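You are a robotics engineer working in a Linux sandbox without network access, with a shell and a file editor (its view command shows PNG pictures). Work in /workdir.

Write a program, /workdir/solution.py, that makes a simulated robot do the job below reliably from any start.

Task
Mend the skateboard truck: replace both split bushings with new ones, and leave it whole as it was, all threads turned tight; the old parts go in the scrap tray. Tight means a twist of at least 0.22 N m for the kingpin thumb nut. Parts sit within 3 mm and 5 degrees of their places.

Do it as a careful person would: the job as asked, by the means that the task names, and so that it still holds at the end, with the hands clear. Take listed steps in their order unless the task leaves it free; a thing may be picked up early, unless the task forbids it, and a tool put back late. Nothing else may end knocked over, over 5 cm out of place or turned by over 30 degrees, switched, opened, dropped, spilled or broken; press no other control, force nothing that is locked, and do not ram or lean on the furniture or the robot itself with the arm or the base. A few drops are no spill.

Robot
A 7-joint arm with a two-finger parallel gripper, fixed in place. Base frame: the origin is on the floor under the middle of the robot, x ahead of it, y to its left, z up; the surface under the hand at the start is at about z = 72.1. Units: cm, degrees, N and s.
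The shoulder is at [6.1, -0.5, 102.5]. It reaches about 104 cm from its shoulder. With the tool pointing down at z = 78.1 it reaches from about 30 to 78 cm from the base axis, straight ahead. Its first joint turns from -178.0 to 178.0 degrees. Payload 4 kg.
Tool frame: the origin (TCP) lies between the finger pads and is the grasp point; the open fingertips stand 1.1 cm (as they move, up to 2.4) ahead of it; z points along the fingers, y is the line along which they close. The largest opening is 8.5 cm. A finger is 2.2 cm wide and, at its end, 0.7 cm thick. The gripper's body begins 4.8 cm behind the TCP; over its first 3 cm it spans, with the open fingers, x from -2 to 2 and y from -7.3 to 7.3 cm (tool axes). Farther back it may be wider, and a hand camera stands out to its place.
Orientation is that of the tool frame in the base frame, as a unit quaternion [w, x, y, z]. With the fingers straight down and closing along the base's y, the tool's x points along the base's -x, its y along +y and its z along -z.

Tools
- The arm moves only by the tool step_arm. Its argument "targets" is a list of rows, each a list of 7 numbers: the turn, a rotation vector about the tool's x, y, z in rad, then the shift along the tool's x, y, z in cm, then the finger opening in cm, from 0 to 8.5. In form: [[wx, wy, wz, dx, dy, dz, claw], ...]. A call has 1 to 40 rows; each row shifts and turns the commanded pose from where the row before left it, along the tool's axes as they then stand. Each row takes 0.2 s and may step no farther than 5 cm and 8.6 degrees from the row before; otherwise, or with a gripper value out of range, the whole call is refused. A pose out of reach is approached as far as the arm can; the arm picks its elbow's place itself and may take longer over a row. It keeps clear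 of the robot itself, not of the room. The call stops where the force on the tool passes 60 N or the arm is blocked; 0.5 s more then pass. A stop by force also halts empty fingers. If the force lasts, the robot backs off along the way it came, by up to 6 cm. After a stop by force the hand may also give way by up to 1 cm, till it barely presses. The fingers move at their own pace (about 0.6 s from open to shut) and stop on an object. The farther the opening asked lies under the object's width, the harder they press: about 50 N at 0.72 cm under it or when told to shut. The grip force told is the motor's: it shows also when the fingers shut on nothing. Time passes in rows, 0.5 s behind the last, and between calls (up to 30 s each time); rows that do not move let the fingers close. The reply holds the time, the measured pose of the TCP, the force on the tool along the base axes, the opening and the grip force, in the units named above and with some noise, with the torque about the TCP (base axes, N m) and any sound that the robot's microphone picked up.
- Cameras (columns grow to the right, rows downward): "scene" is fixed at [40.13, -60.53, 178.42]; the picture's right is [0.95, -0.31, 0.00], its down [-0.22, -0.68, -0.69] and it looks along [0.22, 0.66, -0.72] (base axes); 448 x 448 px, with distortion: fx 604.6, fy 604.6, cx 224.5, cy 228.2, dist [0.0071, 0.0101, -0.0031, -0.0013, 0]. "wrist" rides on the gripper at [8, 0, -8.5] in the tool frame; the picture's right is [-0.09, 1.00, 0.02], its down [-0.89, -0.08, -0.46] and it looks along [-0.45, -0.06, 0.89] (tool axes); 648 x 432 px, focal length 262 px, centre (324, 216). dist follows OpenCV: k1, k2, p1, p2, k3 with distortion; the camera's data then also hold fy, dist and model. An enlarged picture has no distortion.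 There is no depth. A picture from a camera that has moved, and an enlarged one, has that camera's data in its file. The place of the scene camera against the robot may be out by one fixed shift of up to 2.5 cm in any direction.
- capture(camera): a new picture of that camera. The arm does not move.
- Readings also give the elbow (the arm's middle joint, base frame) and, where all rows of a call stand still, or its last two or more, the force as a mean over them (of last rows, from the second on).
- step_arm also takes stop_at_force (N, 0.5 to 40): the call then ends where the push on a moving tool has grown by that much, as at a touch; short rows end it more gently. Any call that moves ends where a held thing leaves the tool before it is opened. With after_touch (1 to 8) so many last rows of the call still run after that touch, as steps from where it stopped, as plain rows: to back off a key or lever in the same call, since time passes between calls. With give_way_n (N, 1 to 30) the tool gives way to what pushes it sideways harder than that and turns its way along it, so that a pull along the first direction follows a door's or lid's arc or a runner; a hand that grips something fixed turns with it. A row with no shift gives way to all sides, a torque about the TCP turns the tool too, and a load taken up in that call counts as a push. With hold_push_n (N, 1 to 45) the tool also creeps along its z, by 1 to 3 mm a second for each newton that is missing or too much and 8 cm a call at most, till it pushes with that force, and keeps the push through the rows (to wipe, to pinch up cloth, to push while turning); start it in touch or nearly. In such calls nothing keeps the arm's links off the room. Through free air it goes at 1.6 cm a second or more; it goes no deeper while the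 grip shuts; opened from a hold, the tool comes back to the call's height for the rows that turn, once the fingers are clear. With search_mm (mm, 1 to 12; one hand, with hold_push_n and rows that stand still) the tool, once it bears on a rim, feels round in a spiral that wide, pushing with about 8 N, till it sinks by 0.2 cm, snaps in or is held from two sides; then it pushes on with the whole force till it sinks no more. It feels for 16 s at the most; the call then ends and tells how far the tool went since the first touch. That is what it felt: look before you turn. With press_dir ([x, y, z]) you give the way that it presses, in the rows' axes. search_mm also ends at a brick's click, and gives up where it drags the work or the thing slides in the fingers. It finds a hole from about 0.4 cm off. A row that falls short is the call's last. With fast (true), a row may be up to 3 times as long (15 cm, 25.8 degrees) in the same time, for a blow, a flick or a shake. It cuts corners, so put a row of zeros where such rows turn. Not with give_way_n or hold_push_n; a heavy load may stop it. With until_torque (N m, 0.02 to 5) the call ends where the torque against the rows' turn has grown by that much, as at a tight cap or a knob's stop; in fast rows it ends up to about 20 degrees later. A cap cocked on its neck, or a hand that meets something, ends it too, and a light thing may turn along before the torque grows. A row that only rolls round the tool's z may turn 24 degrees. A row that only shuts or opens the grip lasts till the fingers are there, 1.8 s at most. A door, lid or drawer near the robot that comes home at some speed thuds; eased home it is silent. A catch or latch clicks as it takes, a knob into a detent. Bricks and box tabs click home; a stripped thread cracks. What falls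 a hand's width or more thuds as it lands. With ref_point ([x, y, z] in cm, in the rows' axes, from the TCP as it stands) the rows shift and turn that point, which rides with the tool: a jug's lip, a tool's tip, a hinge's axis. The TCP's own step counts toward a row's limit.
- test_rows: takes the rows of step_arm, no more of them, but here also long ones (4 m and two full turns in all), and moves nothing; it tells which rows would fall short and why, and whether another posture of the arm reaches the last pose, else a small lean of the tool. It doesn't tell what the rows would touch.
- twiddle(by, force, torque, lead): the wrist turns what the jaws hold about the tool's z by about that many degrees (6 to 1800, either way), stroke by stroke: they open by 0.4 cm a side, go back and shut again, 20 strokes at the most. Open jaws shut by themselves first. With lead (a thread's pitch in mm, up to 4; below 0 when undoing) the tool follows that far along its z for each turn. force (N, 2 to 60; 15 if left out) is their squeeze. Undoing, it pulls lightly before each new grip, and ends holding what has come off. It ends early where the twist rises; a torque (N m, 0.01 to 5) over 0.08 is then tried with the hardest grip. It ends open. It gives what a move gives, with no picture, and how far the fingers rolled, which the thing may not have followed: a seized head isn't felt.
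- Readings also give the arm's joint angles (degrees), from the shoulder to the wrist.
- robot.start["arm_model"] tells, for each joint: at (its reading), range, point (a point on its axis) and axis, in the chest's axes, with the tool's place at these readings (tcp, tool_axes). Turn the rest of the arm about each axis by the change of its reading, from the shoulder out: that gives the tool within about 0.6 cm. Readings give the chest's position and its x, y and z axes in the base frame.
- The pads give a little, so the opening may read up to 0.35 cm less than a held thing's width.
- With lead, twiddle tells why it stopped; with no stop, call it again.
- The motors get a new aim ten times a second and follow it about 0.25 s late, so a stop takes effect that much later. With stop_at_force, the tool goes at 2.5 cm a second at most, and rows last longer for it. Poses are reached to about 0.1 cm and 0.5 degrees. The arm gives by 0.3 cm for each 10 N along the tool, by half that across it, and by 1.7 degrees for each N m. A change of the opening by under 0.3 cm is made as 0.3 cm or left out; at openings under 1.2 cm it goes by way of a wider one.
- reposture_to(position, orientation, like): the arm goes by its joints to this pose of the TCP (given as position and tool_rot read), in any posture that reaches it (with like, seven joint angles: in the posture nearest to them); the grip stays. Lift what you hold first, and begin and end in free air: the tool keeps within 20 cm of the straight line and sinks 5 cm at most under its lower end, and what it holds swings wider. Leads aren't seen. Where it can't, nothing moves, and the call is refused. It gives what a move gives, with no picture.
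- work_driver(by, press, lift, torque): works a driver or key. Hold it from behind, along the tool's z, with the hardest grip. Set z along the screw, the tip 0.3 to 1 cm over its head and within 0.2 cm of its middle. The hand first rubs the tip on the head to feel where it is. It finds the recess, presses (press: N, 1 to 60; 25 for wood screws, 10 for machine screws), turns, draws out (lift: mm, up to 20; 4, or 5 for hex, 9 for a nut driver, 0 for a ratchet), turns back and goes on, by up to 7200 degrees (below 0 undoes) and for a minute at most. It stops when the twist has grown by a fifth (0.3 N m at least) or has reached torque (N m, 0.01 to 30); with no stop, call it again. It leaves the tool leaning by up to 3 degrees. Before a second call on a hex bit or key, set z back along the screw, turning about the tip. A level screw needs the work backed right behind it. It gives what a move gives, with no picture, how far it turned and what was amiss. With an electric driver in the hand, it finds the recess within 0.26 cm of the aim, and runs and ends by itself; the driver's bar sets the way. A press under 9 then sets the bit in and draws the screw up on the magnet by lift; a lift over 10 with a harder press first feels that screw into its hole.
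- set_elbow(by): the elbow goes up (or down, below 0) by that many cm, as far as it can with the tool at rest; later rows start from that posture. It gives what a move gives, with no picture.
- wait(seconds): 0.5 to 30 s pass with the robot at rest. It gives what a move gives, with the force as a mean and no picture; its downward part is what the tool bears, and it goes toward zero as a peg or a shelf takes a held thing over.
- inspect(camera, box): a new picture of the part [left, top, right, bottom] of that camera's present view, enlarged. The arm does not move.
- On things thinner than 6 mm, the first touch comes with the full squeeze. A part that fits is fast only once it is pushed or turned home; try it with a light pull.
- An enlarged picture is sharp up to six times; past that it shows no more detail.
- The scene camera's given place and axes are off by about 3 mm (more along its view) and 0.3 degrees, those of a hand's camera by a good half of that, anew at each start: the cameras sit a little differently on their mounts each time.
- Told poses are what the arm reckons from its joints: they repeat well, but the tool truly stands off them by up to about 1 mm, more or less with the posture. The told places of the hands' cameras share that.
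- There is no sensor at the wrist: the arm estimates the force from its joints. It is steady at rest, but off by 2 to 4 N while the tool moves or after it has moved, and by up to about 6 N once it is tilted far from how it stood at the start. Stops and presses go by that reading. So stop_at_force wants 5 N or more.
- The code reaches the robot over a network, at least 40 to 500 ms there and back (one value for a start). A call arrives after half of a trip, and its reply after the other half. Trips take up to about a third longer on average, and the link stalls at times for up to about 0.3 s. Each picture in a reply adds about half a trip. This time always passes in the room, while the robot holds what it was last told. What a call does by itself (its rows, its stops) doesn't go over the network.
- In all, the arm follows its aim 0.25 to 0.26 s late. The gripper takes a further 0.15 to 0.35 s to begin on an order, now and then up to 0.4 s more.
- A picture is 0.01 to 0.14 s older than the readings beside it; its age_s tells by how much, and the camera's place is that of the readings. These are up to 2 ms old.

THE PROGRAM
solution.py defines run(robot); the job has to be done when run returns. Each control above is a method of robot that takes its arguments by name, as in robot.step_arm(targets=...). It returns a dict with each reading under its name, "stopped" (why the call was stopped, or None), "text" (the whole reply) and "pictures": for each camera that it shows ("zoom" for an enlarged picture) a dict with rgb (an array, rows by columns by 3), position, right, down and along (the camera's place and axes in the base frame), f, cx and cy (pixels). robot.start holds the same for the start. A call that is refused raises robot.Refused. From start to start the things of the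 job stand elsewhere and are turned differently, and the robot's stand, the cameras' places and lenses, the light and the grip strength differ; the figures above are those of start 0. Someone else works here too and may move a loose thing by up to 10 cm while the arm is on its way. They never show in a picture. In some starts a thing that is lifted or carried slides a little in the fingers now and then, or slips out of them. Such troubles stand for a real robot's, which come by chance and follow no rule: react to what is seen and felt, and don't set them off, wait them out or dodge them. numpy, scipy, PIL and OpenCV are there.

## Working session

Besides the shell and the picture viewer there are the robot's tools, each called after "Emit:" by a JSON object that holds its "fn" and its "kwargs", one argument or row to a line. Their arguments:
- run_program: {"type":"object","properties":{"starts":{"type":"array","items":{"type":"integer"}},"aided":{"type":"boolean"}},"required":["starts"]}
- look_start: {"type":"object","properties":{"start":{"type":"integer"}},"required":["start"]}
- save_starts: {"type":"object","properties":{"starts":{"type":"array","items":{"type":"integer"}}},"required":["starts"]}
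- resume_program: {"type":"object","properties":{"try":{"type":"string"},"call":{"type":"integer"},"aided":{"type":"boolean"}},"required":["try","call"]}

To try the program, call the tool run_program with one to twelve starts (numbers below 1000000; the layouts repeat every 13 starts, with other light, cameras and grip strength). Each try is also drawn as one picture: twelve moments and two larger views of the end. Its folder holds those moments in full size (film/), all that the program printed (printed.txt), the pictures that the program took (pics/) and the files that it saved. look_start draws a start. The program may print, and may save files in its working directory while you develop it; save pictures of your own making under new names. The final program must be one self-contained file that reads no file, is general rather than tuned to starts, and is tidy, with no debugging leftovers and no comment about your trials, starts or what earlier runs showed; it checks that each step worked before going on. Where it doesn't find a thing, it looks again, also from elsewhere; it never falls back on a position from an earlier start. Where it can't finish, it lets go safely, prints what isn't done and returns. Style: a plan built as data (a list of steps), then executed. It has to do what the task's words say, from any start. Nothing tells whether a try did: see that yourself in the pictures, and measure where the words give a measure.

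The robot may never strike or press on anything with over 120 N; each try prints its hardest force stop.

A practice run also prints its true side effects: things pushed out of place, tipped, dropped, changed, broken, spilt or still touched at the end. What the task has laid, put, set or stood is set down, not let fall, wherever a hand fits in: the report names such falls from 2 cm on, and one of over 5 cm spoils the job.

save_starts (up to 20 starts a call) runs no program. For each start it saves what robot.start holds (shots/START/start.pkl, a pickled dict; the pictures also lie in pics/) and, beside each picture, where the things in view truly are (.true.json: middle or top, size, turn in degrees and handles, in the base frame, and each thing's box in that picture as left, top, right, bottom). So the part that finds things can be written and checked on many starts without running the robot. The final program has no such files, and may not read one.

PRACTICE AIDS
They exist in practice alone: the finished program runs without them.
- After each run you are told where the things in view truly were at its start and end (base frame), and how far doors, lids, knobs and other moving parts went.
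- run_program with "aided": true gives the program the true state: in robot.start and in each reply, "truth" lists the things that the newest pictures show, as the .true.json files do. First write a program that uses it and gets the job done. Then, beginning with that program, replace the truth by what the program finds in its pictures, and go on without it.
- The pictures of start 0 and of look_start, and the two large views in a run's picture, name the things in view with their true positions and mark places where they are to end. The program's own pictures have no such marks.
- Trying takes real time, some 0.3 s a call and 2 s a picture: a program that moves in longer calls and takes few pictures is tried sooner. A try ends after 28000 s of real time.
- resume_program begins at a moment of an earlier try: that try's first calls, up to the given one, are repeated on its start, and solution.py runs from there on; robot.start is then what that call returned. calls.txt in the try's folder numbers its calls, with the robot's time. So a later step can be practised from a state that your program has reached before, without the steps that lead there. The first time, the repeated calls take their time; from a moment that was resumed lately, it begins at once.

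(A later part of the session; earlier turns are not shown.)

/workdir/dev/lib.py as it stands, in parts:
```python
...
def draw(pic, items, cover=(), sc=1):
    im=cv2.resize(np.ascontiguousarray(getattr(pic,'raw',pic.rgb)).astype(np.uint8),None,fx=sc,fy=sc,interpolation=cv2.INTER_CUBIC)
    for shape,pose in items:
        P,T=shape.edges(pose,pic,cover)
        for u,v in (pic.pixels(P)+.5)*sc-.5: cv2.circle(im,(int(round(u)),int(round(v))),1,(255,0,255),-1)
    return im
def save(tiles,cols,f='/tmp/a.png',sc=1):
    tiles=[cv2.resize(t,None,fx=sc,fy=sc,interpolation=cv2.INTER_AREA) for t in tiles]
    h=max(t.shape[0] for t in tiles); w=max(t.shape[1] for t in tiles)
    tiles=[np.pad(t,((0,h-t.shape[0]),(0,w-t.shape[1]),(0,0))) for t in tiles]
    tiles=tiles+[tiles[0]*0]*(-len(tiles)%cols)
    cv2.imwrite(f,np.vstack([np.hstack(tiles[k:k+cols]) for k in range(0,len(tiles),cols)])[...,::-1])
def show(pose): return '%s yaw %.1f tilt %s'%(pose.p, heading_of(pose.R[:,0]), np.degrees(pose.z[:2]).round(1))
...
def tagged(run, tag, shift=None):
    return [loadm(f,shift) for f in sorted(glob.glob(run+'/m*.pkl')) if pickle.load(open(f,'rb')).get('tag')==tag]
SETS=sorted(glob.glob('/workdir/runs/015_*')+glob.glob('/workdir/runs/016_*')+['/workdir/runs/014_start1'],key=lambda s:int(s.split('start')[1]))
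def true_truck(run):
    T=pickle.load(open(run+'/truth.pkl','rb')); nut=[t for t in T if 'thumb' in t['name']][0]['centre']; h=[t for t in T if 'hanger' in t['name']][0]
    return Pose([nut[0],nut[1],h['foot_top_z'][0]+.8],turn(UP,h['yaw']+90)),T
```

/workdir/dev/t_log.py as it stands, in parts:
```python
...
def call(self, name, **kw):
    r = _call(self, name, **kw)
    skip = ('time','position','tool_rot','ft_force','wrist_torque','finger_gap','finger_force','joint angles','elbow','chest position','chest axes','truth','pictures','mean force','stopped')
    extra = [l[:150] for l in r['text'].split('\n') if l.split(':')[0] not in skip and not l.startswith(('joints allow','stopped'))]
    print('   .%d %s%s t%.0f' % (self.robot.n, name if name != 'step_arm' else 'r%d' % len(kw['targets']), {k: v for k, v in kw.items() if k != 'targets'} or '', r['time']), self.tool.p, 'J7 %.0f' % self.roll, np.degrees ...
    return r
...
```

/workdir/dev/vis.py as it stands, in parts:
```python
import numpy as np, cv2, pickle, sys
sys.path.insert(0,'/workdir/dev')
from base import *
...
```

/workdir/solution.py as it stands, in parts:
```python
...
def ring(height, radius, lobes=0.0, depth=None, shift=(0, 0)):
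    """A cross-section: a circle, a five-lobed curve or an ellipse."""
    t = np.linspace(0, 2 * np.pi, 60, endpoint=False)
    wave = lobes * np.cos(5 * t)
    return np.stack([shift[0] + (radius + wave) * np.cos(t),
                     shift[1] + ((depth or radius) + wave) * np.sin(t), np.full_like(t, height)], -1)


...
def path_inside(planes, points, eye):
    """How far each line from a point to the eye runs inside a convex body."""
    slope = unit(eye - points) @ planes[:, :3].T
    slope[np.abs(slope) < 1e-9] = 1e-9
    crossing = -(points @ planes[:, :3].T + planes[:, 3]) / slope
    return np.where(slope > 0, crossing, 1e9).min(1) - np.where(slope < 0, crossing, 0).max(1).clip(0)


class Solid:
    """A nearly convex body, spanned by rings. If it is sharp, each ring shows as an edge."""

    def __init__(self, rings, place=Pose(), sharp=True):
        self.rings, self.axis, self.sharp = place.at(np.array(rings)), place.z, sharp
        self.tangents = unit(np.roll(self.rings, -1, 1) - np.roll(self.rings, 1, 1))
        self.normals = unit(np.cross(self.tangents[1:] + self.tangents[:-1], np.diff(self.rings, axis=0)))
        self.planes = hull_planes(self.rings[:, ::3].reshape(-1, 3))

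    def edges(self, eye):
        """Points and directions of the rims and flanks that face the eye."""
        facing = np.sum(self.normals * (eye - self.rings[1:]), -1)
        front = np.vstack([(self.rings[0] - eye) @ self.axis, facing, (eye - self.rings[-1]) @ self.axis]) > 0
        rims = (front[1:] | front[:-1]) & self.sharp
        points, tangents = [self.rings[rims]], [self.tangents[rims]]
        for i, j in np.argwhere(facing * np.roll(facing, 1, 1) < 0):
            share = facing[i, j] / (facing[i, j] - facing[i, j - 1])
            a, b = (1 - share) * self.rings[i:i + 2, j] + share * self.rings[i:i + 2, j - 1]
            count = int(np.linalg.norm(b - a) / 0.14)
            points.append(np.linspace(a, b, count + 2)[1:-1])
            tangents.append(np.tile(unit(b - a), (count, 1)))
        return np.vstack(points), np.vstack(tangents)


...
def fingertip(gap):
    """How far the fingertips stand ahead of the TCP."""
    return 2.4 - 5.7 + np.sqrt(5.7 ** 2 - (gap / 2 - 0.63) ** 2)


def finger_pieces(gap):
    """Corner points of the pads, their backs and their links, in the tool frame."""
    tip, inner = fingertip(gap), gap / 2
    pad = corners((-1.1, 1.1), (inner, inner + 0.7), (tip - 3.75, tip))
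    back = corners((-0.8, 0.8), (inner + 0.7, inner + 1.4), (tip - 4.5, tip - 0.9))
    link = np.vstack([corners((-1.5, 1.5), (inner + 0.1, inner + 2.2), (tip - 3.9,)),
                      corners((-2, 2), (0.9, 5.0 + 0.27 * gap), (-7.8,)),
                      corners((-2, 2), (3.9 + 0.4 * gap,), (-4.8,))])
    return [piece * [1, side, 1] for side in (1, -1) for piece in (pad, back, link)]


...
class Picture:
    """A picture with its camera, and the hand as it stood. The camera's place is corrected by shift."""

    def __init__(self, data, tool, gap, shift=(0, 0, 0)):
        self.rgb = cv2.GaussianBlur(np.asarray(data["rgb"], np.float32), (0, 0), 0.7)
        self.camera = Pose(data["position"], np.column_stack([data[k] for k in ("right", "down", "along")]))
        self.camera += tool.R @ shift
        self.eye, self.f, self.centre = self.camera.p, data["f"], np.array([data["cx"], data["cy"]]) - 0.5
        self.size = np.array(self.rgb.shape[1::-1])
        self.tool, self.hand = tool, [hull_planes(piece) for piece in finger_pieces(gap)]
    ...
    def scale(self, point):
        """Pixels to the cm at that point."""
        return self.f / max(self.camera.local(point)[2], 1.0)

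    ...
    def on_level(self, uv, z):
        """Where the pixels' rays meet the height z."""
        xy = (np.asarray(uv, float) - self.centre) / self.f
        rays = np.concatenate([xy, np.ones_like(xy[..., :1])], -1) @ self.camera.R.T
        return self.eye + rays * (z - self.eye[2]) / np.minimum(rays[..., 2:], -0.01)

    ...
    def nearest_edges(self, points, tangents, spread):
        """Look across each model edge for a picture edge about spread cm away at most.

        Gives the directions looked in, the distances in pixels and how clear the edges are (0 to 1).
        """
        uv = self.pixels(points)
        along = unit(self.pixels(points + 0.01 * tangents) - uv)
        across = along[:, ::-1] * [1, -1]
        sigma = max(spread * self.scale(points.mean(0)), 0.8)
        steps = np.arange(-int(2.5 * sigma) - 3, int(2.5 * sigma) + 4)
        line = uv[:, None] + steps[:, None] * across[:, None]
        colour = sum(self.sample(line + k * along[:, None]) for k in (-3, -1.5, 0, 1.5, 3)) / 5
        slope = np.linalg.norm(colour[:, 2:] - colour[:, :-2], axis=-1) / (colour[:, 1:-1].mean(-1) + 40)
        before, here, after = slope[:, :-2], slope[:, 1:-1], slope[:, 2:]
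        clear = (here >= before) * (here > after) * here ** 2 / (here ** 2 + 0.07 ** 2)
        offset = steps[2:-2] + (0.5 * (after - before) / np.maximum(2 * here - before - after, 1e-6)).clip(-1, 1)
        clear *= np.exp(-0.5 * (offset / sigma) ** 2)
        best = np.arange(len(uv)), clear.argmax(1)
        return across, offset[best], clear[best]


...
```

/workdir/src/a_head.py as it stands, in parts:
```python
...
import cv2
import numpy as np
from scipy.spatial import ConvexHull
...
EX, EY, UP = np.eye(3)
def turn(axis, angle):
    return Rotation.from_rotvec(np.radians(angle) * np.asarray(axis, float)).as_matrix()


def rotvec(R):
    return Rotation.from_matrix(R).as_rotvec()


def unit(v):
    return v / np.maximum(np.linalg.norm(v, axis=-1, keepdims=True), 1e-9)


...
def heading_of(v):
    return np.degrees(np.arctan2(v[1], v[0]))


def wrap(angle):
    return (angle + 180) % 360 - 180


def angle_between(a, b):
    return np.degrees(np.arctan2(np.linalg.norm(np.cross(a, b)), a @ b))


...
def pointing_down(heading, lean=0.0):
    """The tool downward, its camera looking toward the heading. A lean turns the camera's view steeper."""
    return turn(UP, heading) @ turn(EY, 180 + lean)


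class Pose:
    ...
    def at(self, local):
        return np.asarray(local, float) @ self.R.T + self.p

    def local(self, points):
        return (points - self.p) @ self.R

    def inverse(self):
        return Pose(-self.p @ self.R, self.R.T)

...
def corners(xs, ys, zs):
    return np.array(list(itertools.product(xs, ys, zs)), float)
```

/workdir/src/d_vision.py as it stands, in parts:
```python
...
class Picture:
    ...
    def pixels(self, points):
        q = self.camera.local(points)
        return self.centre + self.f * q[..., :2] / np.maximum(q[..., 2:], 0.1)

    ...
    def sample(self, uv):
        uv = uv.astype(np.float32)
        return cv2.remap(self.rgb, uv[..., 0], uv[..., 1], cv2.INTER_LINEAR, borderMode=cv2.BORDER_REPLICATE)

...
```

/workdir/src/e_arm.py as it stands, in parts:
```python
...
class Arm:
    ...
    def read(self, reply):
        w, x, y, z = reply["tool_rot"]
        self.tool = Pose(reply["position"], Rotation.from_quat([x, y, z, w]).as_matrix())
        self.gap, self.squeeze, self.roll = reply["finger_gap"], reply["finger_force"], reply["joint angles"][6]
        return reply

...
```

View /tmp/a.png

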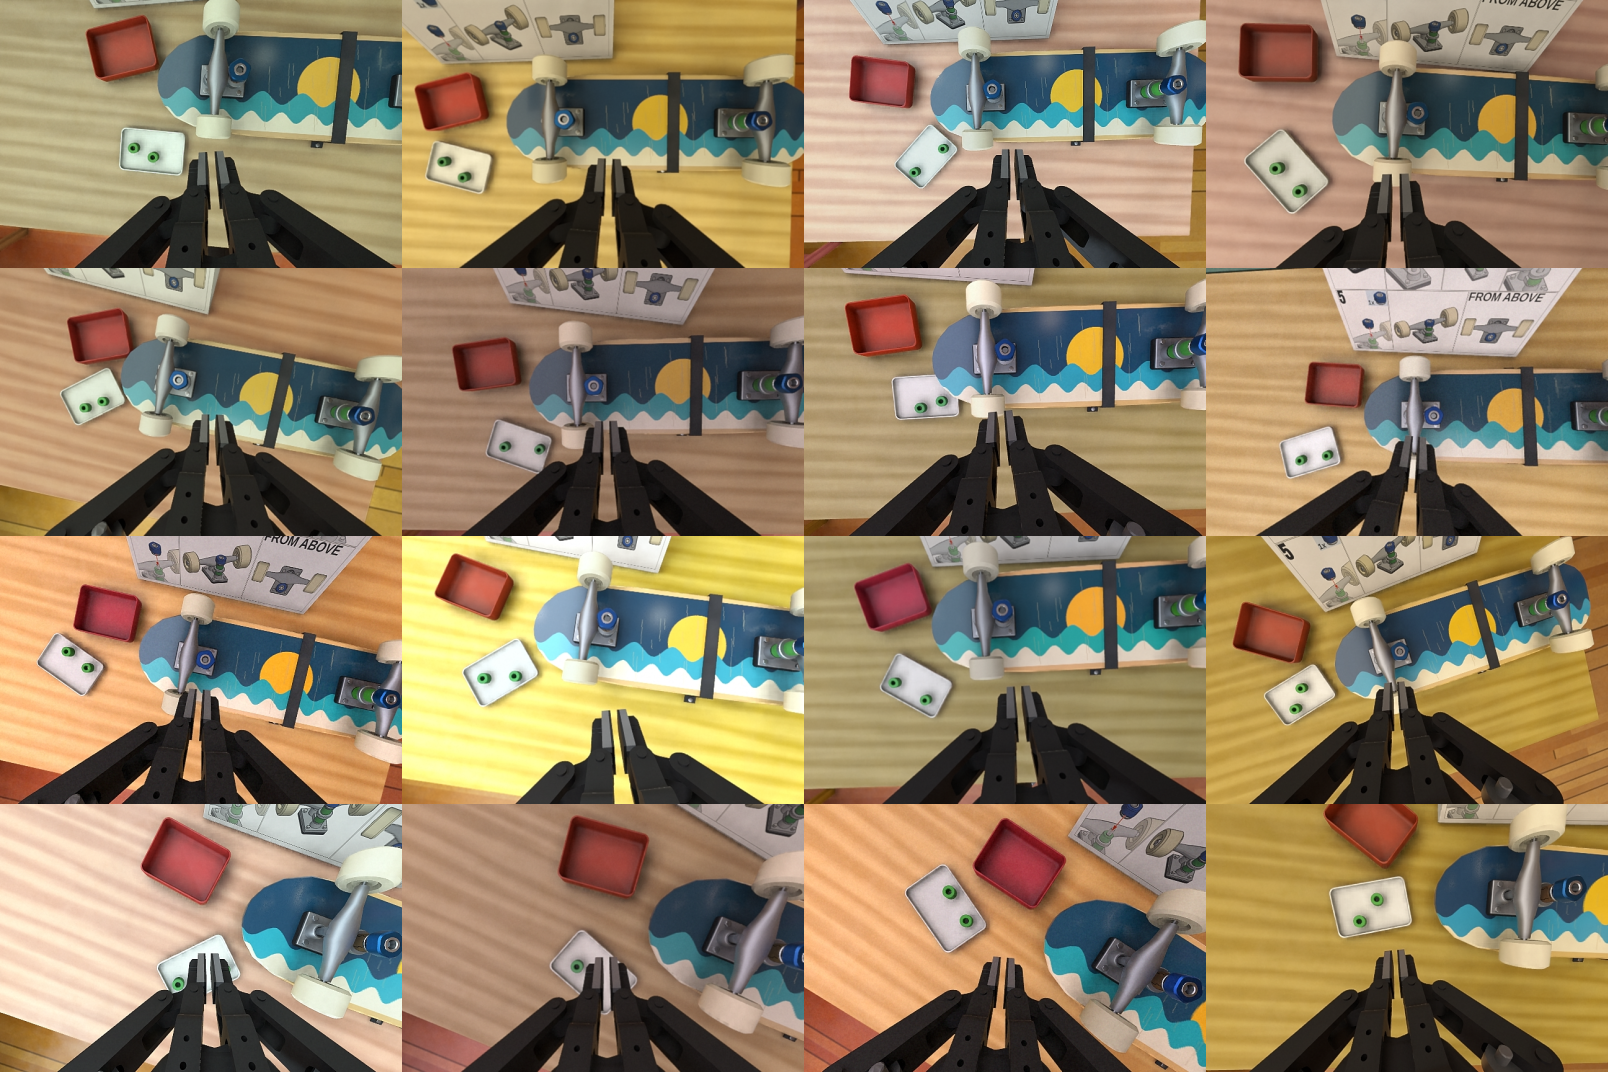

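```bash
cd /workdir && cat > /tmp/m.py <<'E'
import sys; sys.path.insert(0,'/workdir/dev')
from lib import *
T=[]
for k,z,tag in ((2,-2.5,'survey'),(11,-2.5,'survey'),(11,-2.5,'trays'),(11,5.3,'survey')):
    r=SETS[k]; p=tagged(r,tag)[0]; tr,_=true_truck(r)
    V,U=np.mgrid[0:400,0:1500]; s=1/16
    P=tr.at(np.stack([12.5-V*s,25-U*s,0*U+z],-1)); im=p.sample(p.pixels(P)).astype(np.uint8)
    for y in range(-65,25,5): im[::4,int((25-y)/s)]=(255,0,0); cv2.putText(im,str(y),(int((25-y)/s),12),0,.45,(255,0,255))
    for x in range(-10,11,5): im[int((12.5-x)/s),::4]=(255,0,0)
    T.append(im)
save(T,1,sc=.85)
for r in SETS:
    tr,TT=true_truck(r); p=tagged(r,'survey')[0]
    print(r[-7:],[(t['name'][:6],tr.local(np.array(t['centre']))[:2].round(1).tolist(),t['size'][:2] if 'leaf' in t['name'] else '',round(wrap(t['yaw']-heading_of(tr.R[:,0]))) if 'leaf' in t['name'] else '') for t in p.truth if 'centre' in t and t['name'][:4] in('truc','scra','barr')])
E
python3 /tmp/m.py
```

```text
_start0 [('barrel', [-14.6, 21.0], '', ''), ('barrel', [-16.4, 16.4], '', ''), ('scrap ', [7.3, 24.0], '', '')]
_start1 [('barrel', [-9.7, 32.8], '', ''), ('barrel', [-13.5, 27.8], '', ''), ('truck ', [24.7, 13.3], [42.0, 19.3], -88)]
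_start2 [('barrel', [-17.5, 22.1], '', ''), ('barrel', [-11.6, 14.3], '', ''), ('truck ', [25.3, 7.4], [42.0, 19.3], -90), ('scrap ', [5.5, 28.3], '', '')]
_start3 [('barrel', [-10.6, 26.5], '', ''), ('barrel', [-15.0, 21.8], '', ''), ('truck ', [22.8, -4.6], [42.0, 19.3], -91), ('scrap ', [12.6, 27.5], '', '')]
_start4 [('barrel', [-10.7, 25.0], '', ''), ('barrel', [-8.2, 20.7], '', ''), ('scrap ', [7.5, 23.1], '', '')]
_start5 [('barrel', [-14.3, 23.5], '', ''), ('barrel', [-14.9, 14.7], '', ''), ('truck ', [27.5, -0.9], [42.0, 19.3], -98), ('scrap ', [5.8, 26.6], '', '')]
_start6 [('barrel', [-9.6, 20.0], '', ''), ('barrel', [-8.3, 15.1], '', ''), ('scrap ', [8.7, 26.4], '', ''), ('truck ', [28.8, 13.4], [42.0, 19.3], -96)]
_start7 [('barrel', [-11.9, 32.8], '', ''), ('barrel', [-10.6, 25.8], '', ''), ('truck ', [25.5, -1.9], [42.0, 19.3], -94), ('scrap ', [7.5, 23.9], '', '')]
_start8 [('barrel', [-4.9, 34.1], '', ''), ('barrel', [-7.8, 28.4], '', ''), ('truck ', [26.3, -0.3], [42.0, 19.3], -90), ('scrap ', [6.2, 25.4], '', '')]
_start9 [('barrel', [-12.7, 25.9], '', ''), ('barrel', [-11.3, 19.1], '', '')]
start10 [('barrel', [-11.4, 26.4], '', ''), ('barrel', [-15.9, 19.3], '', ''), ('truck ', [24.1, -5.2], [42.0, 19.3], -91), ('scrap ', [7.5, 24.6], '', '')]
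start11 [('barrel', [-5.0, 29.1], '', ''), ('barrel', [-0.4, 25.9], '', ''), ('truck ', [27.0, -6.0], [42.0, 19.3], -86), ('scrap ', [13.8, 27.1], '', '')]
start12 [('barrel', [-14.4, 22.2], '', ''), ('barrel', [-12.5, 15.7], '', ''), ('scrap ', [8.2, 25.8], '', '')]
```

View /tmp/a.png

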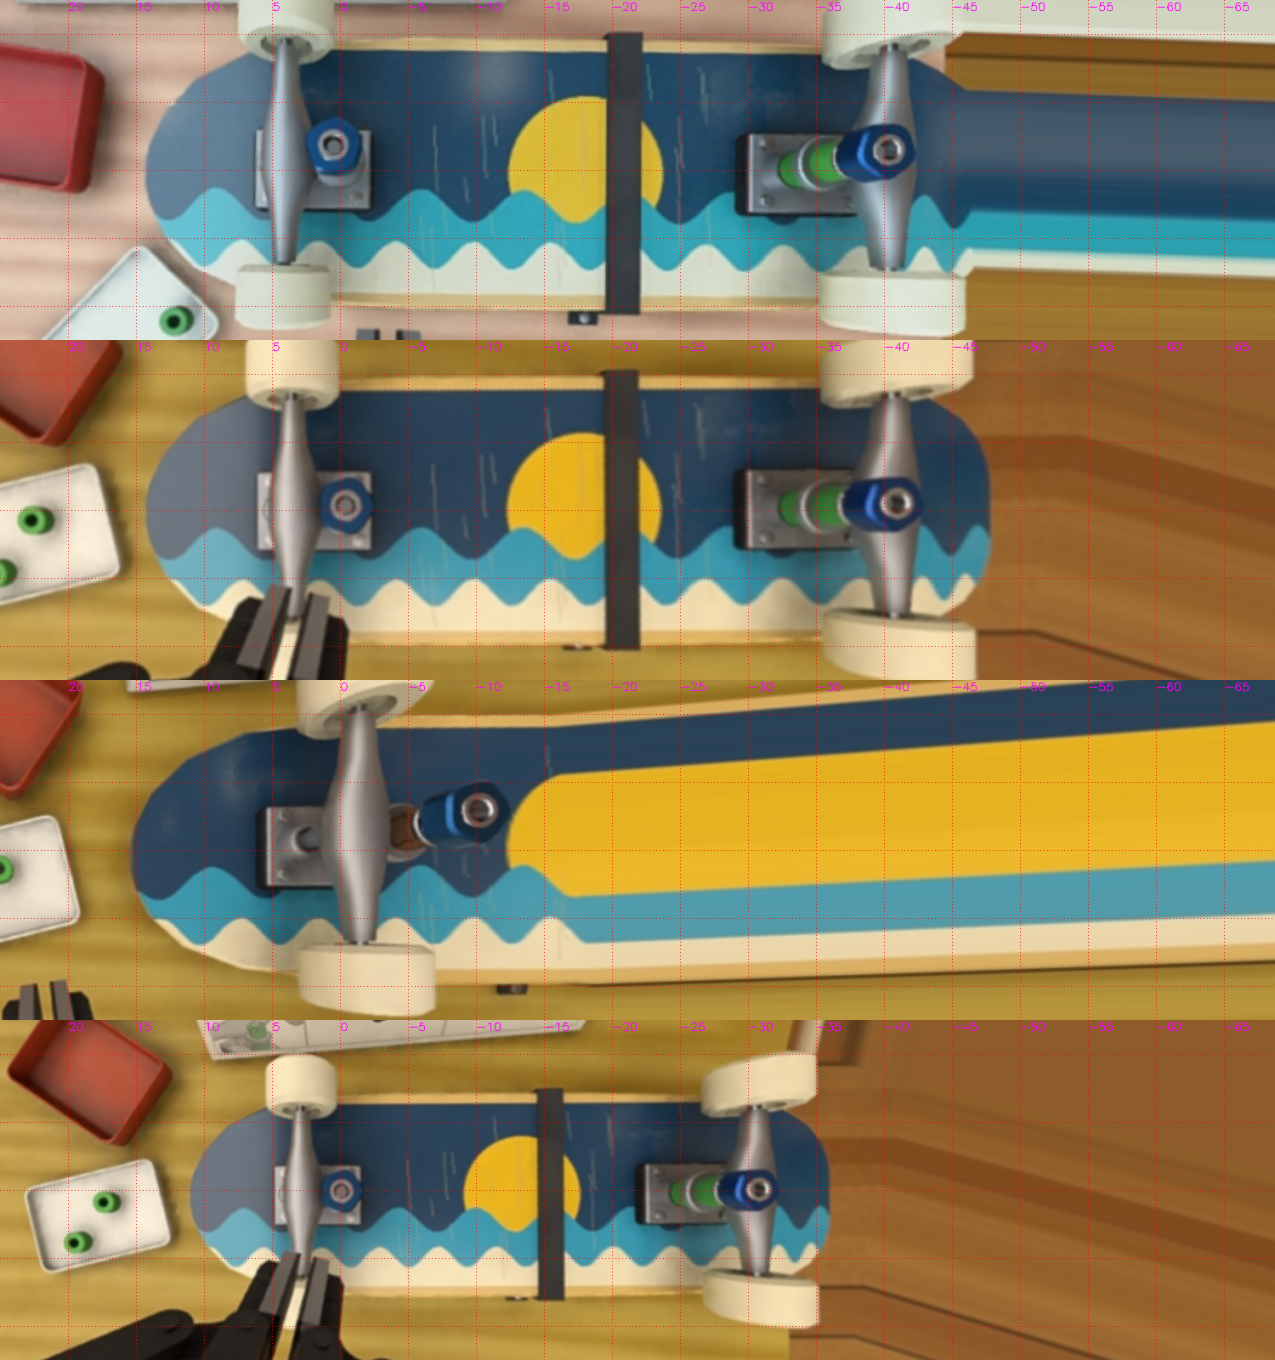

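```bash
cd /workdir && cat > src/b_shapes.py <<'E'


# ---------------------------------------------------------------- shapes

AROUND = np.linspace(0, 2 * np.pi, 60, endpoint=False)


def ring(height, radius, lobes=0.0, depth=None, shift=(0, 0)):
    """A cross-section: a circle, a five-lobed curve or an ellipse."""
    wave = lobes * np.cos(5 * AROUND)
    return np.stack([shift[0] + (radius + wave) * np.cos(AROUND),
                     shift[1] + ((depth or radius) + wave) * np.sin(AROUND), np.full_like(AROUND, height)], -1)


def oblong(height, length, width, corner):
    """A cross-section: a rectangle with round corners."""
    half = np.array([length, width]) / 2
    square = np.c_[np.cos(AROUND), np.sin(AROUND)]
    outline = half * square / np.abs(square).max(1, keepdims=True)
    core = outline.clip(corner - half, half - corner)
    return np.c_[core + corner * unit(outline - core), np.full_like(AROUND, height)]


def hull_planes(points):
    return np.unique(ConvexHull(points).equations.round(4), axis=0)


def path_inside(planes, points, eye):
    """How far each line from a point to the eye runs inside a convex body."""
    slope = unit(eye - points) @ planes[:, :3].T
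    slope[np.abs(slope) < 1e-9] = 1e-9
    crossing = -(points @ planes[:, :3].T + planes[:, 3]) / slope
    return np.where(slope > 0, crossing, 1e9).min(1) - np.where(slope < 0, crossing, 0).max(1).clip(0)


class Solid:
    """A nearly convex body, spanned by rings. If it is sharp, each ring shows as an edge."""

    def __init__(self, rings, place=Pose(), sharp=True):
        self.rings, self.axis, self.sharp = place.at(np.array(rings)), place.z, sharp
        self.points = self.rings[:, ::3].reshape(-1, 3)
        self.tangents = unit(np.roll(self.rings, -1, 1) - np.roll(self.rings, 1, 1))
        self.normals = unit(np.cross(self.tangents[1:] + self.tangents[:-1], np.diff(self.rings, axis=0)))
        self.planes = hull_planes(self.points)

    def edges(self, eye):
        """Points and directions of the rims and flanks that face the eye."""
        facing = np.sum(self.normals * (eye - self.rings[1:]), -1)
        front = np.vstack([(self.rings[0] - eye) @ self.axis, facing, (eye - self.rings[-1]) @ self.axis]) > 0
        rims = (front[1:] | front[:-1]) & self.sharp
        points, tangents = [self.rings[rims]], [self.tangents[rims]]
        for i, j in np.argwhere(facing * np.roll(facing, 1, 1) < 0):
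            share = facing[i, j] / (facing[i, j] - facing[i, j - 1])
            a, b = (1 - share) * self.rings[i:i + 2, j] + share * self.rings[i:i + 2, j - 1]
            count = int(np.linalg.norm(b - a) / 0.14)
            points.append(np.linspace(a, b, count + 2)[1:-1])
            tangents.append(np.tile(unit(b - a), (count, 1)))
        return np.vstack(points), np.vstack(tangents)


def fingertip(gap):
    """How far the fingertips stand ahead of the TCP."""
    return 2.4 - 5.7 + np.sqrt(5.7 ** 2 - (gap / 2 - 0.63) ** 2)


def finger_pieces(gap):
    """Corner points of the pads, their backs and their links, in the tool frame."""
    tip, inner = fingertip(gap), gap / 2
    pad = corners((-1.1, 1.1), (inner, inner + 0.7), (tip - 3.75, tip))
    back = corners((-0.8, 0.8), (inner + 0.7, inner + 1.4), (tip - 4.5, tip - 0.9))
    link = np.vstack([corners((-1.5, 1.5), (inner + 0.1, inner + 2.2), (tip - 3.9,)),
                      corners((-2, 2), (0.9, 5.0 + 0.27 * gap), (-7.8,)),
                      corners((-2, 2), (3.9 + 0.4 * gap,), (-4.8,))])
    return [piece * [1, side, 1] for side in (1, -1) for piece in (pad, back, link)]


def hand_points(*gaps):
    """Points all over the wrist, its cameras and the fingers at these openings, in the tool frame."""
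    pieces = [corners((-4, 4), (-4.5, 4.5), (-7, -31)), corners((4, 10.5), (-4.5, 4.5), (-7, -12)),
              corners((-7.5, 9.5), (-4.5, 4.5), (-10, -22))]
    pieces += [piece for gap in gaps for piece in finger_pieces(gap)]
    return np.unique(np.vstack([np.linspace(p[:, None], p[None], 7).reshape(-1, 3) for p in pieces]).round(2), axis=0)
E
cat > src/c_parts.py <<'E'


# ---------------------------------------------------------------- what the things look like


class Kind:
    """A sort of thing, round its middle.

    paint are points that show its colour (hue from, hue to, saturation from, saturation to); grain is the number
    of pixels to the cm that it is searched at; rests are the ways it can lie, each with the turns worth trying.
    """

    def __init__(self, solids, paint, colour, grain, rests):
        self.solids, self.paint, self.colour, self.grain, self.rests = solids, np.vstack(paint), colour, grain, rests
        self.points = np.vstack([solid.points for solid in solids])
        self.radius = np.linalg.norm(self.points, axis=1).max()
        self.blocks = [solid.points for solid in solids]

    def bottom(self, pose):
        return pose.at(self.points)[:, 2].min()

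    def lying(self, spot):
        """All the poses in which it may lie on a spot."""
        poses = [Pose(R=turn(UP, yaw) @ rest) for rest, yaws in self.rests for yaw in yaws]
        return [pose + (spot - self.bottom(pose) * UP) for pose in poses]


class Tray(Kind):
    def __init__(self, length, width, height, colour):
        rings = [oblong(0, length, width, 1.2), oblong(height, length, width, 1.2),
                 oblong(height, length - 0.5, width - 0.5, 1)]
        super().__init__([Solid(rings)], [oblong(height, length - 2, width - 2, 1)], colour, 4,
                         [(UPRIGHT, range(0, 180, 6))])
        wall = np.stack([rings[1], oblong(height, length - 1.2, width - 1.2, 1)], 1)
        self.blocks = [rings[0] + TRAY_FLOOR * UP, *np.concatenate([wall, np.roll(wall, 1, 0)], 1)]


class Part(Kind):
    """A kind that is handled. grip is the tool's pose for fitting it; width is the gap of the fingers on it."""

    def __init__(self, *looks, grip, width, opened, closed):
        super().__init__(*looks)
        self.grip, self.width, self.opened, self.closed = grip, width, opened, closed


def bushing(colour):
    profile = [(-0.7, 0.62), (-0.7, 1.1), (-0.6, 1.2), (0.6, 1.2), (0.7, 1.1), (0.7, 0.62)]
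    return Part([Solid([ring(*corner) for corner in profile])], [ring(-0.7, 0.87), ring(0, 1.2), ring(0.7, 0.87)],
                colour, 16, [(UPRIGHT, [0]), (turn(EY, 90), range(0, 180, 15))],
                grip=Pose((0, 0, 1.85), pointing_down(90)), width=2.3, opened=3.9, closed=1.7)


def thumb_nut():
    washer = [(-0.965, 0.53), (-0.965, 1.3), (-0.81, 1.3), (-0.81, 0.9)]
    knob = [(-0.565, 0.9), (-0.565, 1.439, 0.064), (-0.405, 1.575, 0.072), (0.775, 1.575, 0.072),
            (0.935, 1.439, 0.064), (0.965, 0.846), (0.965, 0.593)]
    return Part([Solid([ring(*corner) for corner in profile]) for profile in (washer, knob)],
                [ring(0.2, 1.6), ring(0.95, 1.15)], BLUE, 14,
                [(UPRIGHT, range(0, 72, 18)), (turn(EY, -90), range(0, 360, 15)), (turn(EY, 180), range(0, 72, 24))],
                grip=Pose((0, 0, 1.55), pointing_down(90)), width=3.13, opened=4.8, closed=0)


def hanger():
    axle = Pose(R=np.column_stack([EY, UP, EX]))
    eye = [(-0.6, 0.63), (-0.6, 1.67), (-0.54, 1.73), (-0.06, 1.73), (0, 1.67), (0, 0.63)]
    wheel = [(-1.815, 1.576), (-1.815, 2.5), (-1.415, 2.907), (1.415, 2.907), (1.815, 2.5), (1.815, 1.576)]
    half = [(7, 0.68, 0.68, (0, 0)), (4.2, 0.87, 0.86, (0, -0.09)), (1.5, 1.64, 1.21, (-0.09, -0.37))]
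    sections = [(-x, *rest) for x, *rest in half] + [(0, 1.75, 1.25, (-0.11, -0.4))] + half[::-1]
    body = [ring(x, width, depth=height, shift=shift) for x, width, height, shift in sections]
    solids = [Solid([ring(*corner) for corner in eye], Pose((0, -3.205, -0.547))),
              Solid([ring(-3.3, 0.45), ring(-1.4, 0.55)], Pose((0, 1.2, 0)), sharp=False),
              *(Solid([ring(x + middle, r) for x, r in wheel], axle) for middle in (-8.625, 8.625)),
              *(Solid(piece, axle, sharp=False) for piece in (body[:2], body[1:-1], body[-2:]))]
    return Part(solids, [axle.at(section) for section in body[1:-1]], GREY, 5,
                [(turn(EX, roll), range(0, 360, 6)) for roll in (17, -59, 140)],
                grip=Pose((-2.95, 0, 0.35), pointing_down(180)), width=3.0, opened=4.1, closed=0)


BLUE, GREEN, BROWN, RED = (172, 245, 0.35, 1), (75, 155, 0.2, 1), (-15, 55, 0.25, 1), (-25, 22, 0.45, 1)
GREY = (0, 360, 0, 0.4)
UPRIGHT, TRAY_FLOOR = np.eye(3), 0.4
OLD_BUSHING, NEW_BUSHING, NUT, HANGER = bushing(BROWN), bushing(GREEN), thumb_nut(), hanger()
SCRAP_TRAY, SPARES_TRAY = Tray(14, 11, 3, RED), Tray(15, 10, 1.2, GREY)

# The truck's frame: its origin is the foot of the kingpin, x runs along the axle, y from the kingpin to the axle.
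TABLE, DECK, THREAD_START, PIN_TOP = -8.3, -2.5, 0.9, 4.8
LOWER_SEAT, HANGER_SEAT = Pose((0, 0, 0.7)), Pose((0, 3.205, 2.547))
UPPER_SEAT, NUT_SEAT = Pose((0, 0, 2.7)), Pose((0, 0, 4.365))
KINGPIN = [Solid([ring(0, 0.48), ring(PIN_TOP, 0.48)])]
TRUCK = Kind([Solid(s.rings, seat, s.sharp) for kind, seat in ((HANGER, HANGER_SEAT), (NUT, NUT_SEAT))
              for s in kind.solids], [NUT_SEAT.at(NUT.paint), ring(DECK, 3, shift=(3, -6))], BLUE, 5,
             [(UPRIGHT, range(0, 360, 5))])
FIXTURES = {
    "deck": oblong(DECK, 19.4, 66, 9.6) - 17.5 * EY,
    "strap": corners((-10.6, 10.6), (-22.2, -19), (DECK + 0.4,)),
    "feet of the strap": corners((-13.5, 13.5), (-22.2, -19), (TABLE + 0.8,)),
    "baseplate": corners((-2.9, 2.9), (-2.3, 6.3), (-1.2,)),
    "pivot cup": ring(0, 1.2, shift=(0, 4.4)),
    "kingpin": ring(PIN_TOP, 1.1),
    "other truck": corners((-10.6, 10.6), (-37, -28), (5.5,)),
    **{f"leaflet at {z}": corners((13 + 0.36 * z, 40), (-30, 36), (TABLE + z + 1,)) for z in range(4, 27)},
}
E
python3 - <<'E'
s=open('/workdir/src/b_shapes.py').read()
s=s.replace('''        self.rings, self.axis, self.sharp = place.at(np.array(rings)), place.z, sharp
''','''        self.rings, self.sharp = place.at(np.array(rings)), sharp
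        self.axis = unit(self.rings[-1].mean(0) - self.rings[0].mean(0))
''')
open('/workdir/src/b_shapes.py','w').write(s)
E
cat > src/d_vision.py <<'E'


# ---------------------------------------------------------------- pictures

# How far a guess may be out: three shifts and three turns, in the base axes.
RESTING, ON_PIN, FREE = (1, 1, 0.02, 0.3, 0.3, 20), (0.02, 0.02, 0.5, 0.3, 0.3, 20), (1, 1, 1, 20, 20, 20)


class Picture:
    """A picture with its camera, and the hand as it stood. The camera's place is corrected by shift."""

    def __init__(self, data, tool, gap, shift=(0, 0, 0)):
        self.rgb = cv2.GaussianBlur(np.asarray(data["rgb"], np.float32), (0, 0), 0.7)
        self.hsv = cv2.cvtColor(self.rgb / 255, cv2.COLOR_RGB2HSV)
        self.camera = Pose(data["position"], np.column_stack([data[k] for k in ("right", "down", "along")]))
        self.camera += tool.R @ shift
        self.eye, self.f, self.centre = self.camera.p, data["f"], np.array([data["cx"], data["cy"]]) - 0.5
        self.size = np.array(self.rgb.shape[1::-1])
        self.tool, self.cover = tool, [(hull_planes(piece), tool) for piece in finger_pieces(gap)]
        self.known_maps = {}

    def behind(self, solids, pose):
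        """Note that these solids hide what lies behind them."""
        self.cover += [(solid.planes, pose) for solid in solids]
        return self

    def pixels(self, points):
        q = self.camera.local(points)
        return self.centre + self.f * q[..., :2] / np.maximum(q[..., 2:], 0.1)

    def scale(self, point):
        """Pixels to the cm at that point."""
        return self.f / max(self.camera.local(point)[2], 1.0)

    def on_level(self, uv, z):
        """Where the pixels' rays meet the height z."""
        xy = (np.asarray(uv, float) - self.centre) / self.f
        rays = np.concatenate([xy, np.ones_like(xy[..., :1])], -1) @ self.camera.R.T
        return self.eye + rays * (z - self.eye[2]) / np.minimum(rays[..., 2:], -0.01)

    def shows(self, points, cover=()):
        uv = self.pixels(points)
        seen = np.all((uv > 3) & (uv < self.size - 4), -1)
        for planes, pose in [*cover, *self.cover]:
            seen[seen] = path_inside(planes, pose.local(points[seen]), pose.local(self.eye)) < 0.2
        return seen

    def edges(self, kind, pose):
        """Points and directions of the edges that a thing would show, and their share of all that face the eye."""
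        points, tangents = map(np.vstack, zip(*(solid.edges(pose.local(self.eye)) for solid in kind.solids)))
        seen = self.shows(pose.at(points), [(solid.planes, pose) for solid in kind.solids])
        return pose.at(points[seen]), tangents[seen] @ pose.R.T, seen.mean()

    def has_colour(self, uv, colour):
        u, v = np.rint(uv).astype(int).T
        hue, saturation, _ = self.hsv[v, u].T
        return ((hue - colour[0]) % 360 <= colour[1] - colour[0]) & (saturation == saturation.clip(*colour[2:]))

    def painted(self, kind, pose):
        """The share of a thing's surface that has its colour."""
        points = pose.at(kind.paint)
        points = points[self.shows(points, [(solid.planes, pose) for solid in kind.solids])]
        return self.has_colour(self.pixels(points), kind.colour).sum() / max(len(points), 5)

    def sample(self, uv):
        uv = uv.astype(np.float32)
        return cv2.remap(self.rgb, uv[..., 0], uv[..., 1], cv2.INTER_LINEAR, borderMode=cv2.BORDER_REPLICATE)

    def nearest_edges(self, points, tangents, spread):
        """Look across each model edge for a picture edge about spread cm away at most.

        Gives the directions looked in, the distances in pixels and how clear the edges are (0 to 1).
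        """
        uv = self.pixels(points)
        along = unit(self.pixels(points + 0.01 * tangents) - uv)
        across = along[:, ::-1] * [1, -1]
        sigma = max(spread * self.scale(points.mean(0)), 0.8)
        steps = np.arange(-int(2.5 * sigma) - 3, int(2.5 * sigma) + 4)
        line = uv[:, None] + steps[:, None] * across[:, None]
        colour = sum(self.sample(line + k * along[:, None]) for k in (-3, -1.5, 0, 1.5, 3)) / 5
        slope = np.linalg.norm(colour[:, 2:] - colour[:, :-2], axis=-1) / (colour[:, 1:-1].mean(-1) + 40)
        before, here, after = slope[:, :-2], slope[:, 1:-1], slope[:, 2:]
        clear = (here >= before) * (here > after) * here ** 2 / (here ** 2 + 0.07 ** 2)
        offset = steps[2:-2] + (0.5 * (after - before) / np.maximum(2 * here - before - after, 1e-6)).clip(-1, 1)
        clear *= np.exp(-0.5 * (offset / sigma) ** 2)
        best = np.arange(len(uv)), clear.argmax(1)
        return across, offset[best], clear[best]

    def edge_maps(self, zoom):
        """For eight directions, how clearly an edge runs that way near each pixel of the shrunken picture."""
        if zoom not in self.known_maps:
            small = cv2.resize(self.rgb, None, fx=zoom, fy=zoom, interpolation=cv2.INTER_AREA)
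            light = 4 * (small.mean(-1, keepdims=True) + 40)
            du, dv = cv2.Sobel(small, -1, 1, 0) / light, cv2.Sobel(small, -1, 0, 1) / light
            energy = np.array([np.sum((dv * np.cos(a) - du * np.sin(a)) ** 2, -1) for a in np.arange(8) * np.pi / 8])
            maps = energy / (energy + 0.12 ** 2) * (energy / (energy + np.roll(energy, 4, 0) + 1e-9)) ** 4
            self.known_maps[zoom] = np.float32([cv2.GaussianBlur(cv2.dilate(m, None), (0, 0), 1) for m in maps])
        return self.known_maps[zoom]


def slide(kind, pose, picture, radius):
    """Slide a thing level, by up to radius, to where its edges meet the picture's best. Gives score and pose."""
    points, tangents, share = picture.edges(kind, pose)
    if share < 0.3:
        return 0.0, pose
    zoom = min(2 ** (round(2 * np.log2(kind.grain / picture.scale(pose.p))) / 2), 1)
    reach = int(radius * zoom * picture.scale(pose.p))
    maps = np.pad(picture.edge_maps(zoom), ((0, 0), (reach, reach + 1), (reach, reach + 1)))
    points, tangents = (part[::len(points) // 200 + 1] for part in (points, tangents))
    uv = picture.pixels(points)
    direction = np.rint(heading_of((picture.pixels(points + 0.01 * tangents) - uv).T) / 22.5).astype(int) % 8
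    u, v = ((uv + 0.5) * zoom).astype(int).T
    scores = sliding_window_view(maps, (2 * reach + 1,) * 2, (1, 2))[direction, v, u].mean(0)
    shift = (np.array(np.unravel_index(scores.argmax(), scores.shape)[::-1]) - reach) / zoom
    middle = points.mean(0)
    pose += picture.on_level(picture.pixels(middle) + shift, middle[2]) - middle
    return scores.max() * min(1.5 * picture.painted(kind, pose), 1), pose


def refine(kind, pose, pictures, slack):
    """Draw a thing's edges onto the pictures' edges. Gives how well they agree (0 to 1) and the pose."""
    prior = 1 / np.r_[slack[:3], np.radians(slack[3:])] ** 2
    start = pose
    for width in np.r_[np.geomspace(2 / kind.grain, 0.025, 9), 0.025, 0.025]:
        normal = np.diag(prior)
        pull = prior * np.r_[start.p - pose.p, rotvec(start.R @ pose.R.T)]
        scores = []
        for picture in pictures:
            points, tangents, share = picture.edges(kind, pose)
            if share < 0.2:
                return 0.0, start
            across, offset, weight = picture.nearest_edges(points, tangents, width)
            q = picture.camera.local(points)
            slope = np.c_[across, -np.sum(across * q[:, :2], 1) / q[:, 2]] * (picture.f / q[:, 2:])
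            slope = slope @ picture.camera.R.T
            J = np.c_[slope, np.cross(points - pose.p, slope)]
            W = weight / (2 + 6 * width * picture.scale(pose.p)) ** 2
            normal += J.T @ (W[:, None] * J)
            pull += J.T @ (W * offset)
            scores.append(weight.mean())
        step = np.linalg.solve(normal, pull)
        pose = Pose(pose.p + step[:3], Rotation.from_rotvec(step[3:]).as_matrix() @ pose.R)
    return np.mean(scores) * min(1.5 * pictures[0].painted(kind, pose), 1), pose


def best_first(hits):
    return sorted(hits, key=lambda hit: -hit[0])


def match(kind, guesses, pictures, radius, slack):
    """The score and pose of the best fit near any of the guesses."""
    hits = best_first(slide(kind, guess, pictures[0], radius) for guess in guesses)
    return best_first(refine(kind, pose, pictures, slack) for _, pose in hits[:4])[0]
E
sed -i 's/^import numpy as np$/import numpy as np\nfrom numpy.lib.stride_tricks import sliding_window_view/' src/a_head.py
python3 - <<'E'
s=open('/workdir/dev/lib.py').read()
s=s.replace("P,T=shape.edges(pose,pic,cover)\n        for u,v","P,T,_=pic.edges(shape,pose)\n        for u,v")
open('/workdir/dev/lib.py','w').write(s)
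E
cat > /tmp/m.py <<'E'
import sys; sys.path.insert(0,'/workdir/dev')
from lib import *
T=[]
for r in SETS:
    tr,TT=true_truck(r); p=tagged(r,'survey')[0]; t=time.time()
    hits=best_first(slide(TRUCK,Pose(tr.p+[3,-4,72.1+8.3-tr.p[2]],turn(UP,y)),p,7) for y in range(0,360,5)); t1=time.time()-t
    wrong=[s for s,q in hits if abs(wrap(heading_of(q.R[:,0])-heading_of(tr.R[:,0])))>15][0]
    s,q=refine(TRUCK,hits[0][1],[p],FREE)
    out='%s truck %.2f/%.2f %.2f %s %.1fs'%(r[-7:],hits[0][0],wrong,s,show(tr.inverse()@q),t1)
    tab=tr.p[2]+TABLE; items=[(TRUCK,q)]
    for kind,name in ((SCRAP_TRAY,'scrap'),(SPARES_TRAY,'spares'),(NEW_BUSHING,'barrel')):
        t=[t for t in p.truth+TT+tagged(r,'trays')[0].truth if name in t['name']][0]; c=np.array(t.get('centre',t.get('top'))); c[2]=tab+(.4 if name=='barrel' else 0)
        h=best_first(slide(kind,g,p,4) for g in kind.lying(c+[2,-2,0]))[0]
        s,q=refine(kind,h[1],[p],RESTING); out+='\n      %s %.2f %.2f %s'%(name,h[0],s,(q.p-c)[:2]); items.append((kind,q))
    for z in tagged(r,'survey_spare')[:1]+tagged(r,'spare'):
        c=z.meta['point']*1; c[2]=tab+.4
        t=time.time(); s,q=match(NEW_BUSHING,NEW_BUSHING.lying(c+[.3,.2,0]),[z],.6,RESTING); s2,q2=refine(NEW_BUSHING,q,[z],FREE); out+=' | %.2f %s free %.2f dz %.2f tilt %.1f %.1fs'%(s,(q.p-c)[:2],s2,q2.p[2]-q.p[2],angle_between(q2.z,UP),time.time()-t)
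    print(out); T.append(draw(p,items,sc=2))
save([T[i] for i in (2,6,9,11)],2,sc=.6)
E
OMP_NUM_THREADS=1 python3 /tmp/m.py
```

```text
_start0 truck 0.69/0.53 0.64 [0.098 0.001 0.002] yaw -0.2 tilt [-0.1  0.2] 1.0s
      scrap 0.86 0.55 [0.085 0.071]
      spares 0.92 0.71 [0.107 0.012]
      barrel 0.88 0.62 [0.026 0.11 ] | 0.81 [0.014 0.103] free 0.81 dz 0.02 tilt 0.4 0.1s | 0.80 [-0.099 -0.01 ] free 0.83 dz 0.09 tilt 0.3 0.2s
_start1 truck 0.67/0.46 0.61 [-0.176 -0.193  0.003] yaw 0.5 tilt [0.4 1.1] 0.9s
      scrap 0.85 0.53 [-0.096 -0.362]
      spares 0.81 0.49 [ 0.058 -0.52 ]
      barrel 0.86 0.50 [-0.223 -0.164] | 0.77 [-0.111 -0.312] free 0.78 dz -0.06 tilt 0.4 0.2s | 0.68 [ 0.087 -0.331] free 0.80 dz 0.20 tilt 0.3 0.2s
_start2 truck 0.61/0.44 0.71 [-0.118 -0.109 -0.208] yaw -0.6 tilt [ 0.2 -0.4] 1.0s
      scrap 0.88 0.49 [-0.149 -0.37 ]
      spares 0.86 0.61 [-0.002 -0.36 ]
      barrel 0.86 0.60 [-0.255 -0.067] | 0.78 [-0.178 -0.191] free 0.79 dz -0.07 tilt 0.0 0.2s | 0.83 [-0.149 -0.212] free 0.84 dz 0.04 tilt 0.2 0.2s
_start3 truck 0.68/0.48 0.63 [-0.1    0.048  0.007] yaw 0.1 tilt [ 0.4 -0.1] 0.9s
      scrap 0.90 0.59 [-0.101  0.087]
      spares 0.90 0.61 [-0.043 -0.107]
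      barrel 0.87 0.58 [-0.153  0.135] | 0.81 [-0.142  0.128] free 0.81 dz 0.08 tilt 0.2 0.2s | 0.70 [-0.183 -0.044] free 0.82 dz 0.18 tilt 0.3 0.2s
_start4 truck 0.66/0.49 0.63 [ 0.01  -0.107 -0.37 ] yaw -0.4 tilt [0.  0.4] 1.0s
      scrap 0.80 0.49 [-0.368 -0.233]
      spares 0.88 0.63 [-0.165 -0.275]
      barrel 0.86 0.54 [-0.155 -0.351] | 0.76 [-0.114 -0.228] free 0.81 dz -0.21 tilt 0.1 0.1s | 0.70 [ 0.055 -0.138] free 0.84 dz -0.23 tilt 0.2 0.1s
_start5 truck 0.67/0.42 0.64 [-0.1   -0.063 -0.317] yaw 0.5 tilt [ 0.1 -0.6] 1.0s
      scrap 0.83 0.51 [-0.23 -0.25]
      spares 0.89 0.54 [-0.036 -0.347]
      barrel 0.86 0.54 [-0.109 -0.37 ] | 0.76 [-0.149 -0.25 ] free 0.79 dz -0.18 tilt 0.2 0.1s | 0.80 [-0.023 -0.215] free 0.83 dz -0.09 tilt 0.1 0.1s
_start6 truck 0.64/0.45 0.52 [-0.6   -0.257  0.579] yaw 0.3 tilt [1.7 3.3] 0.9s
      scrap 0.87 0.44 [-0.07 -0.59]
      spares 0.65 0.53 [ 0.166 -0.369]
      barrel 0.89 0.62 [ 4.457 -2.809] | 0.70 [ 0.059 -0.272] free 0.79 dz -0.37 tilt 0.2 0.2s | 0.60 [-0.122 -0.085] free 0.85 dz -0.35 tilt 0.3 0.2s
_start7 truck 0.64/0.45 0.47 [-0.258 -0.189  0.243] yaw -1.3 tilt [-0.4  3.4] 1.0s
      scrap 0.89 0.42 [-0.143 -0.429]
      spares 0.84 0.61 [ 0.186 -0.728]
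      barrel 0.88 0.51 [ 0.152 -0.596] | 0.67 [ 0.094 -0.422] free 0.78 dz -0.32 tilt 0.5 0.2s | 0.78 [-0.013 -0.115] free 0.85 dz -0.16 tilt 0.2 0.1s
_start8 truck 0.70/0.48 0.73 [ 0.056 -0.084 -0.629] yaw 0.5 tilt [-0.1 -0.2] 1.0s
      scrap 0.85 0.42 [-0.255 -0.362]
      spares 0.81 0.56 [-0.097 -0.53 ]
      barrel 0.90 0.55 [-0.092 -0.452] | 0.77 [-0.117 -0.383] free 0.84 dz -0.23 tilt 0.4 0.1s | 0.60 [ 0.066 -0.087] free 0.82 dz -0.34 tilt 0.3 0.2s
_start9 truck 0.66/0.49 0.64 [-0.201 -0.178 -0.085] yaw 0.1 tilt [ 0.3 -0.1] 0.9s
      scrap 0.90 0.56 [-0.34  -0.208]
      spares 0.88 0.49 [-0.291 -0.439]
      barrel 0.88 0.55 [-0.281 -0.101] | 0.81 [-0.309 -0.088] free 0.81 dz 0.02 tilt 0.2 0.1s | 0.77 [-0.105 -0.235] free 0.82 dz 0.11 tilt 0.4 0.2s
start10 truck 0.68/0.53 0.61 [ 0.139  0.076 -0.265] yaw 0.4 tilt [0.4 0.3] 0.9s
      scrap 0.88 0.47 [ 0.122 -0.01 ]
      spares 0.88 0.54 [ 0.209 -0.139]
      barrel 0.84 0.53 [ 0.189 -0.141] | 0.74 [ 0.175 -0.063] free 0.77 dz -0.16 tilt 0.0 0.2s | 0.63 [0.148 0.126] free 0.80 dz -0.28 tilt 0.2 0.2s
start11 truck 0.59/0.43 0.68 [-0.076 -0.129 -0.397] yaw 0.2 tilt [0.5 0.3] 1.0s
      scrap 0.80 0.42 [-0.277 -0.602]
      spares 0.87 0.63 [-0.177 -0.576]
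      barrel 0.88 0.56 [ 4.635 -3.307] | 0.69 [-0.092 -0.457] free 0.79 dz -0.31 tilt 0.4 0.1s | 0.68 [ 0.079 -0.082] free 0.85 dz -0.26 tilt 0.3 0.2s
start12 truck 0.72/0.47 0.72 [-0.01  -0.107 -0.378] yaw 0.3 tilt [-0.1 -0.2] 0.9s
      scrap 0.87 0.56 [ 0.107 -0.187]
      spares 0.86 0.62 [ 0.232 -0.161]
      barrel 0.88 0.58 [ 0.192 -0.168] | 0.79 [ 0.2   -0.167] free 0.81 dz -0.15 tilt 0.1 0.2s | 0.71 [ 0.106 -0.149] free 0.80 dz -0.19 tilt 0.2 0.2s
```

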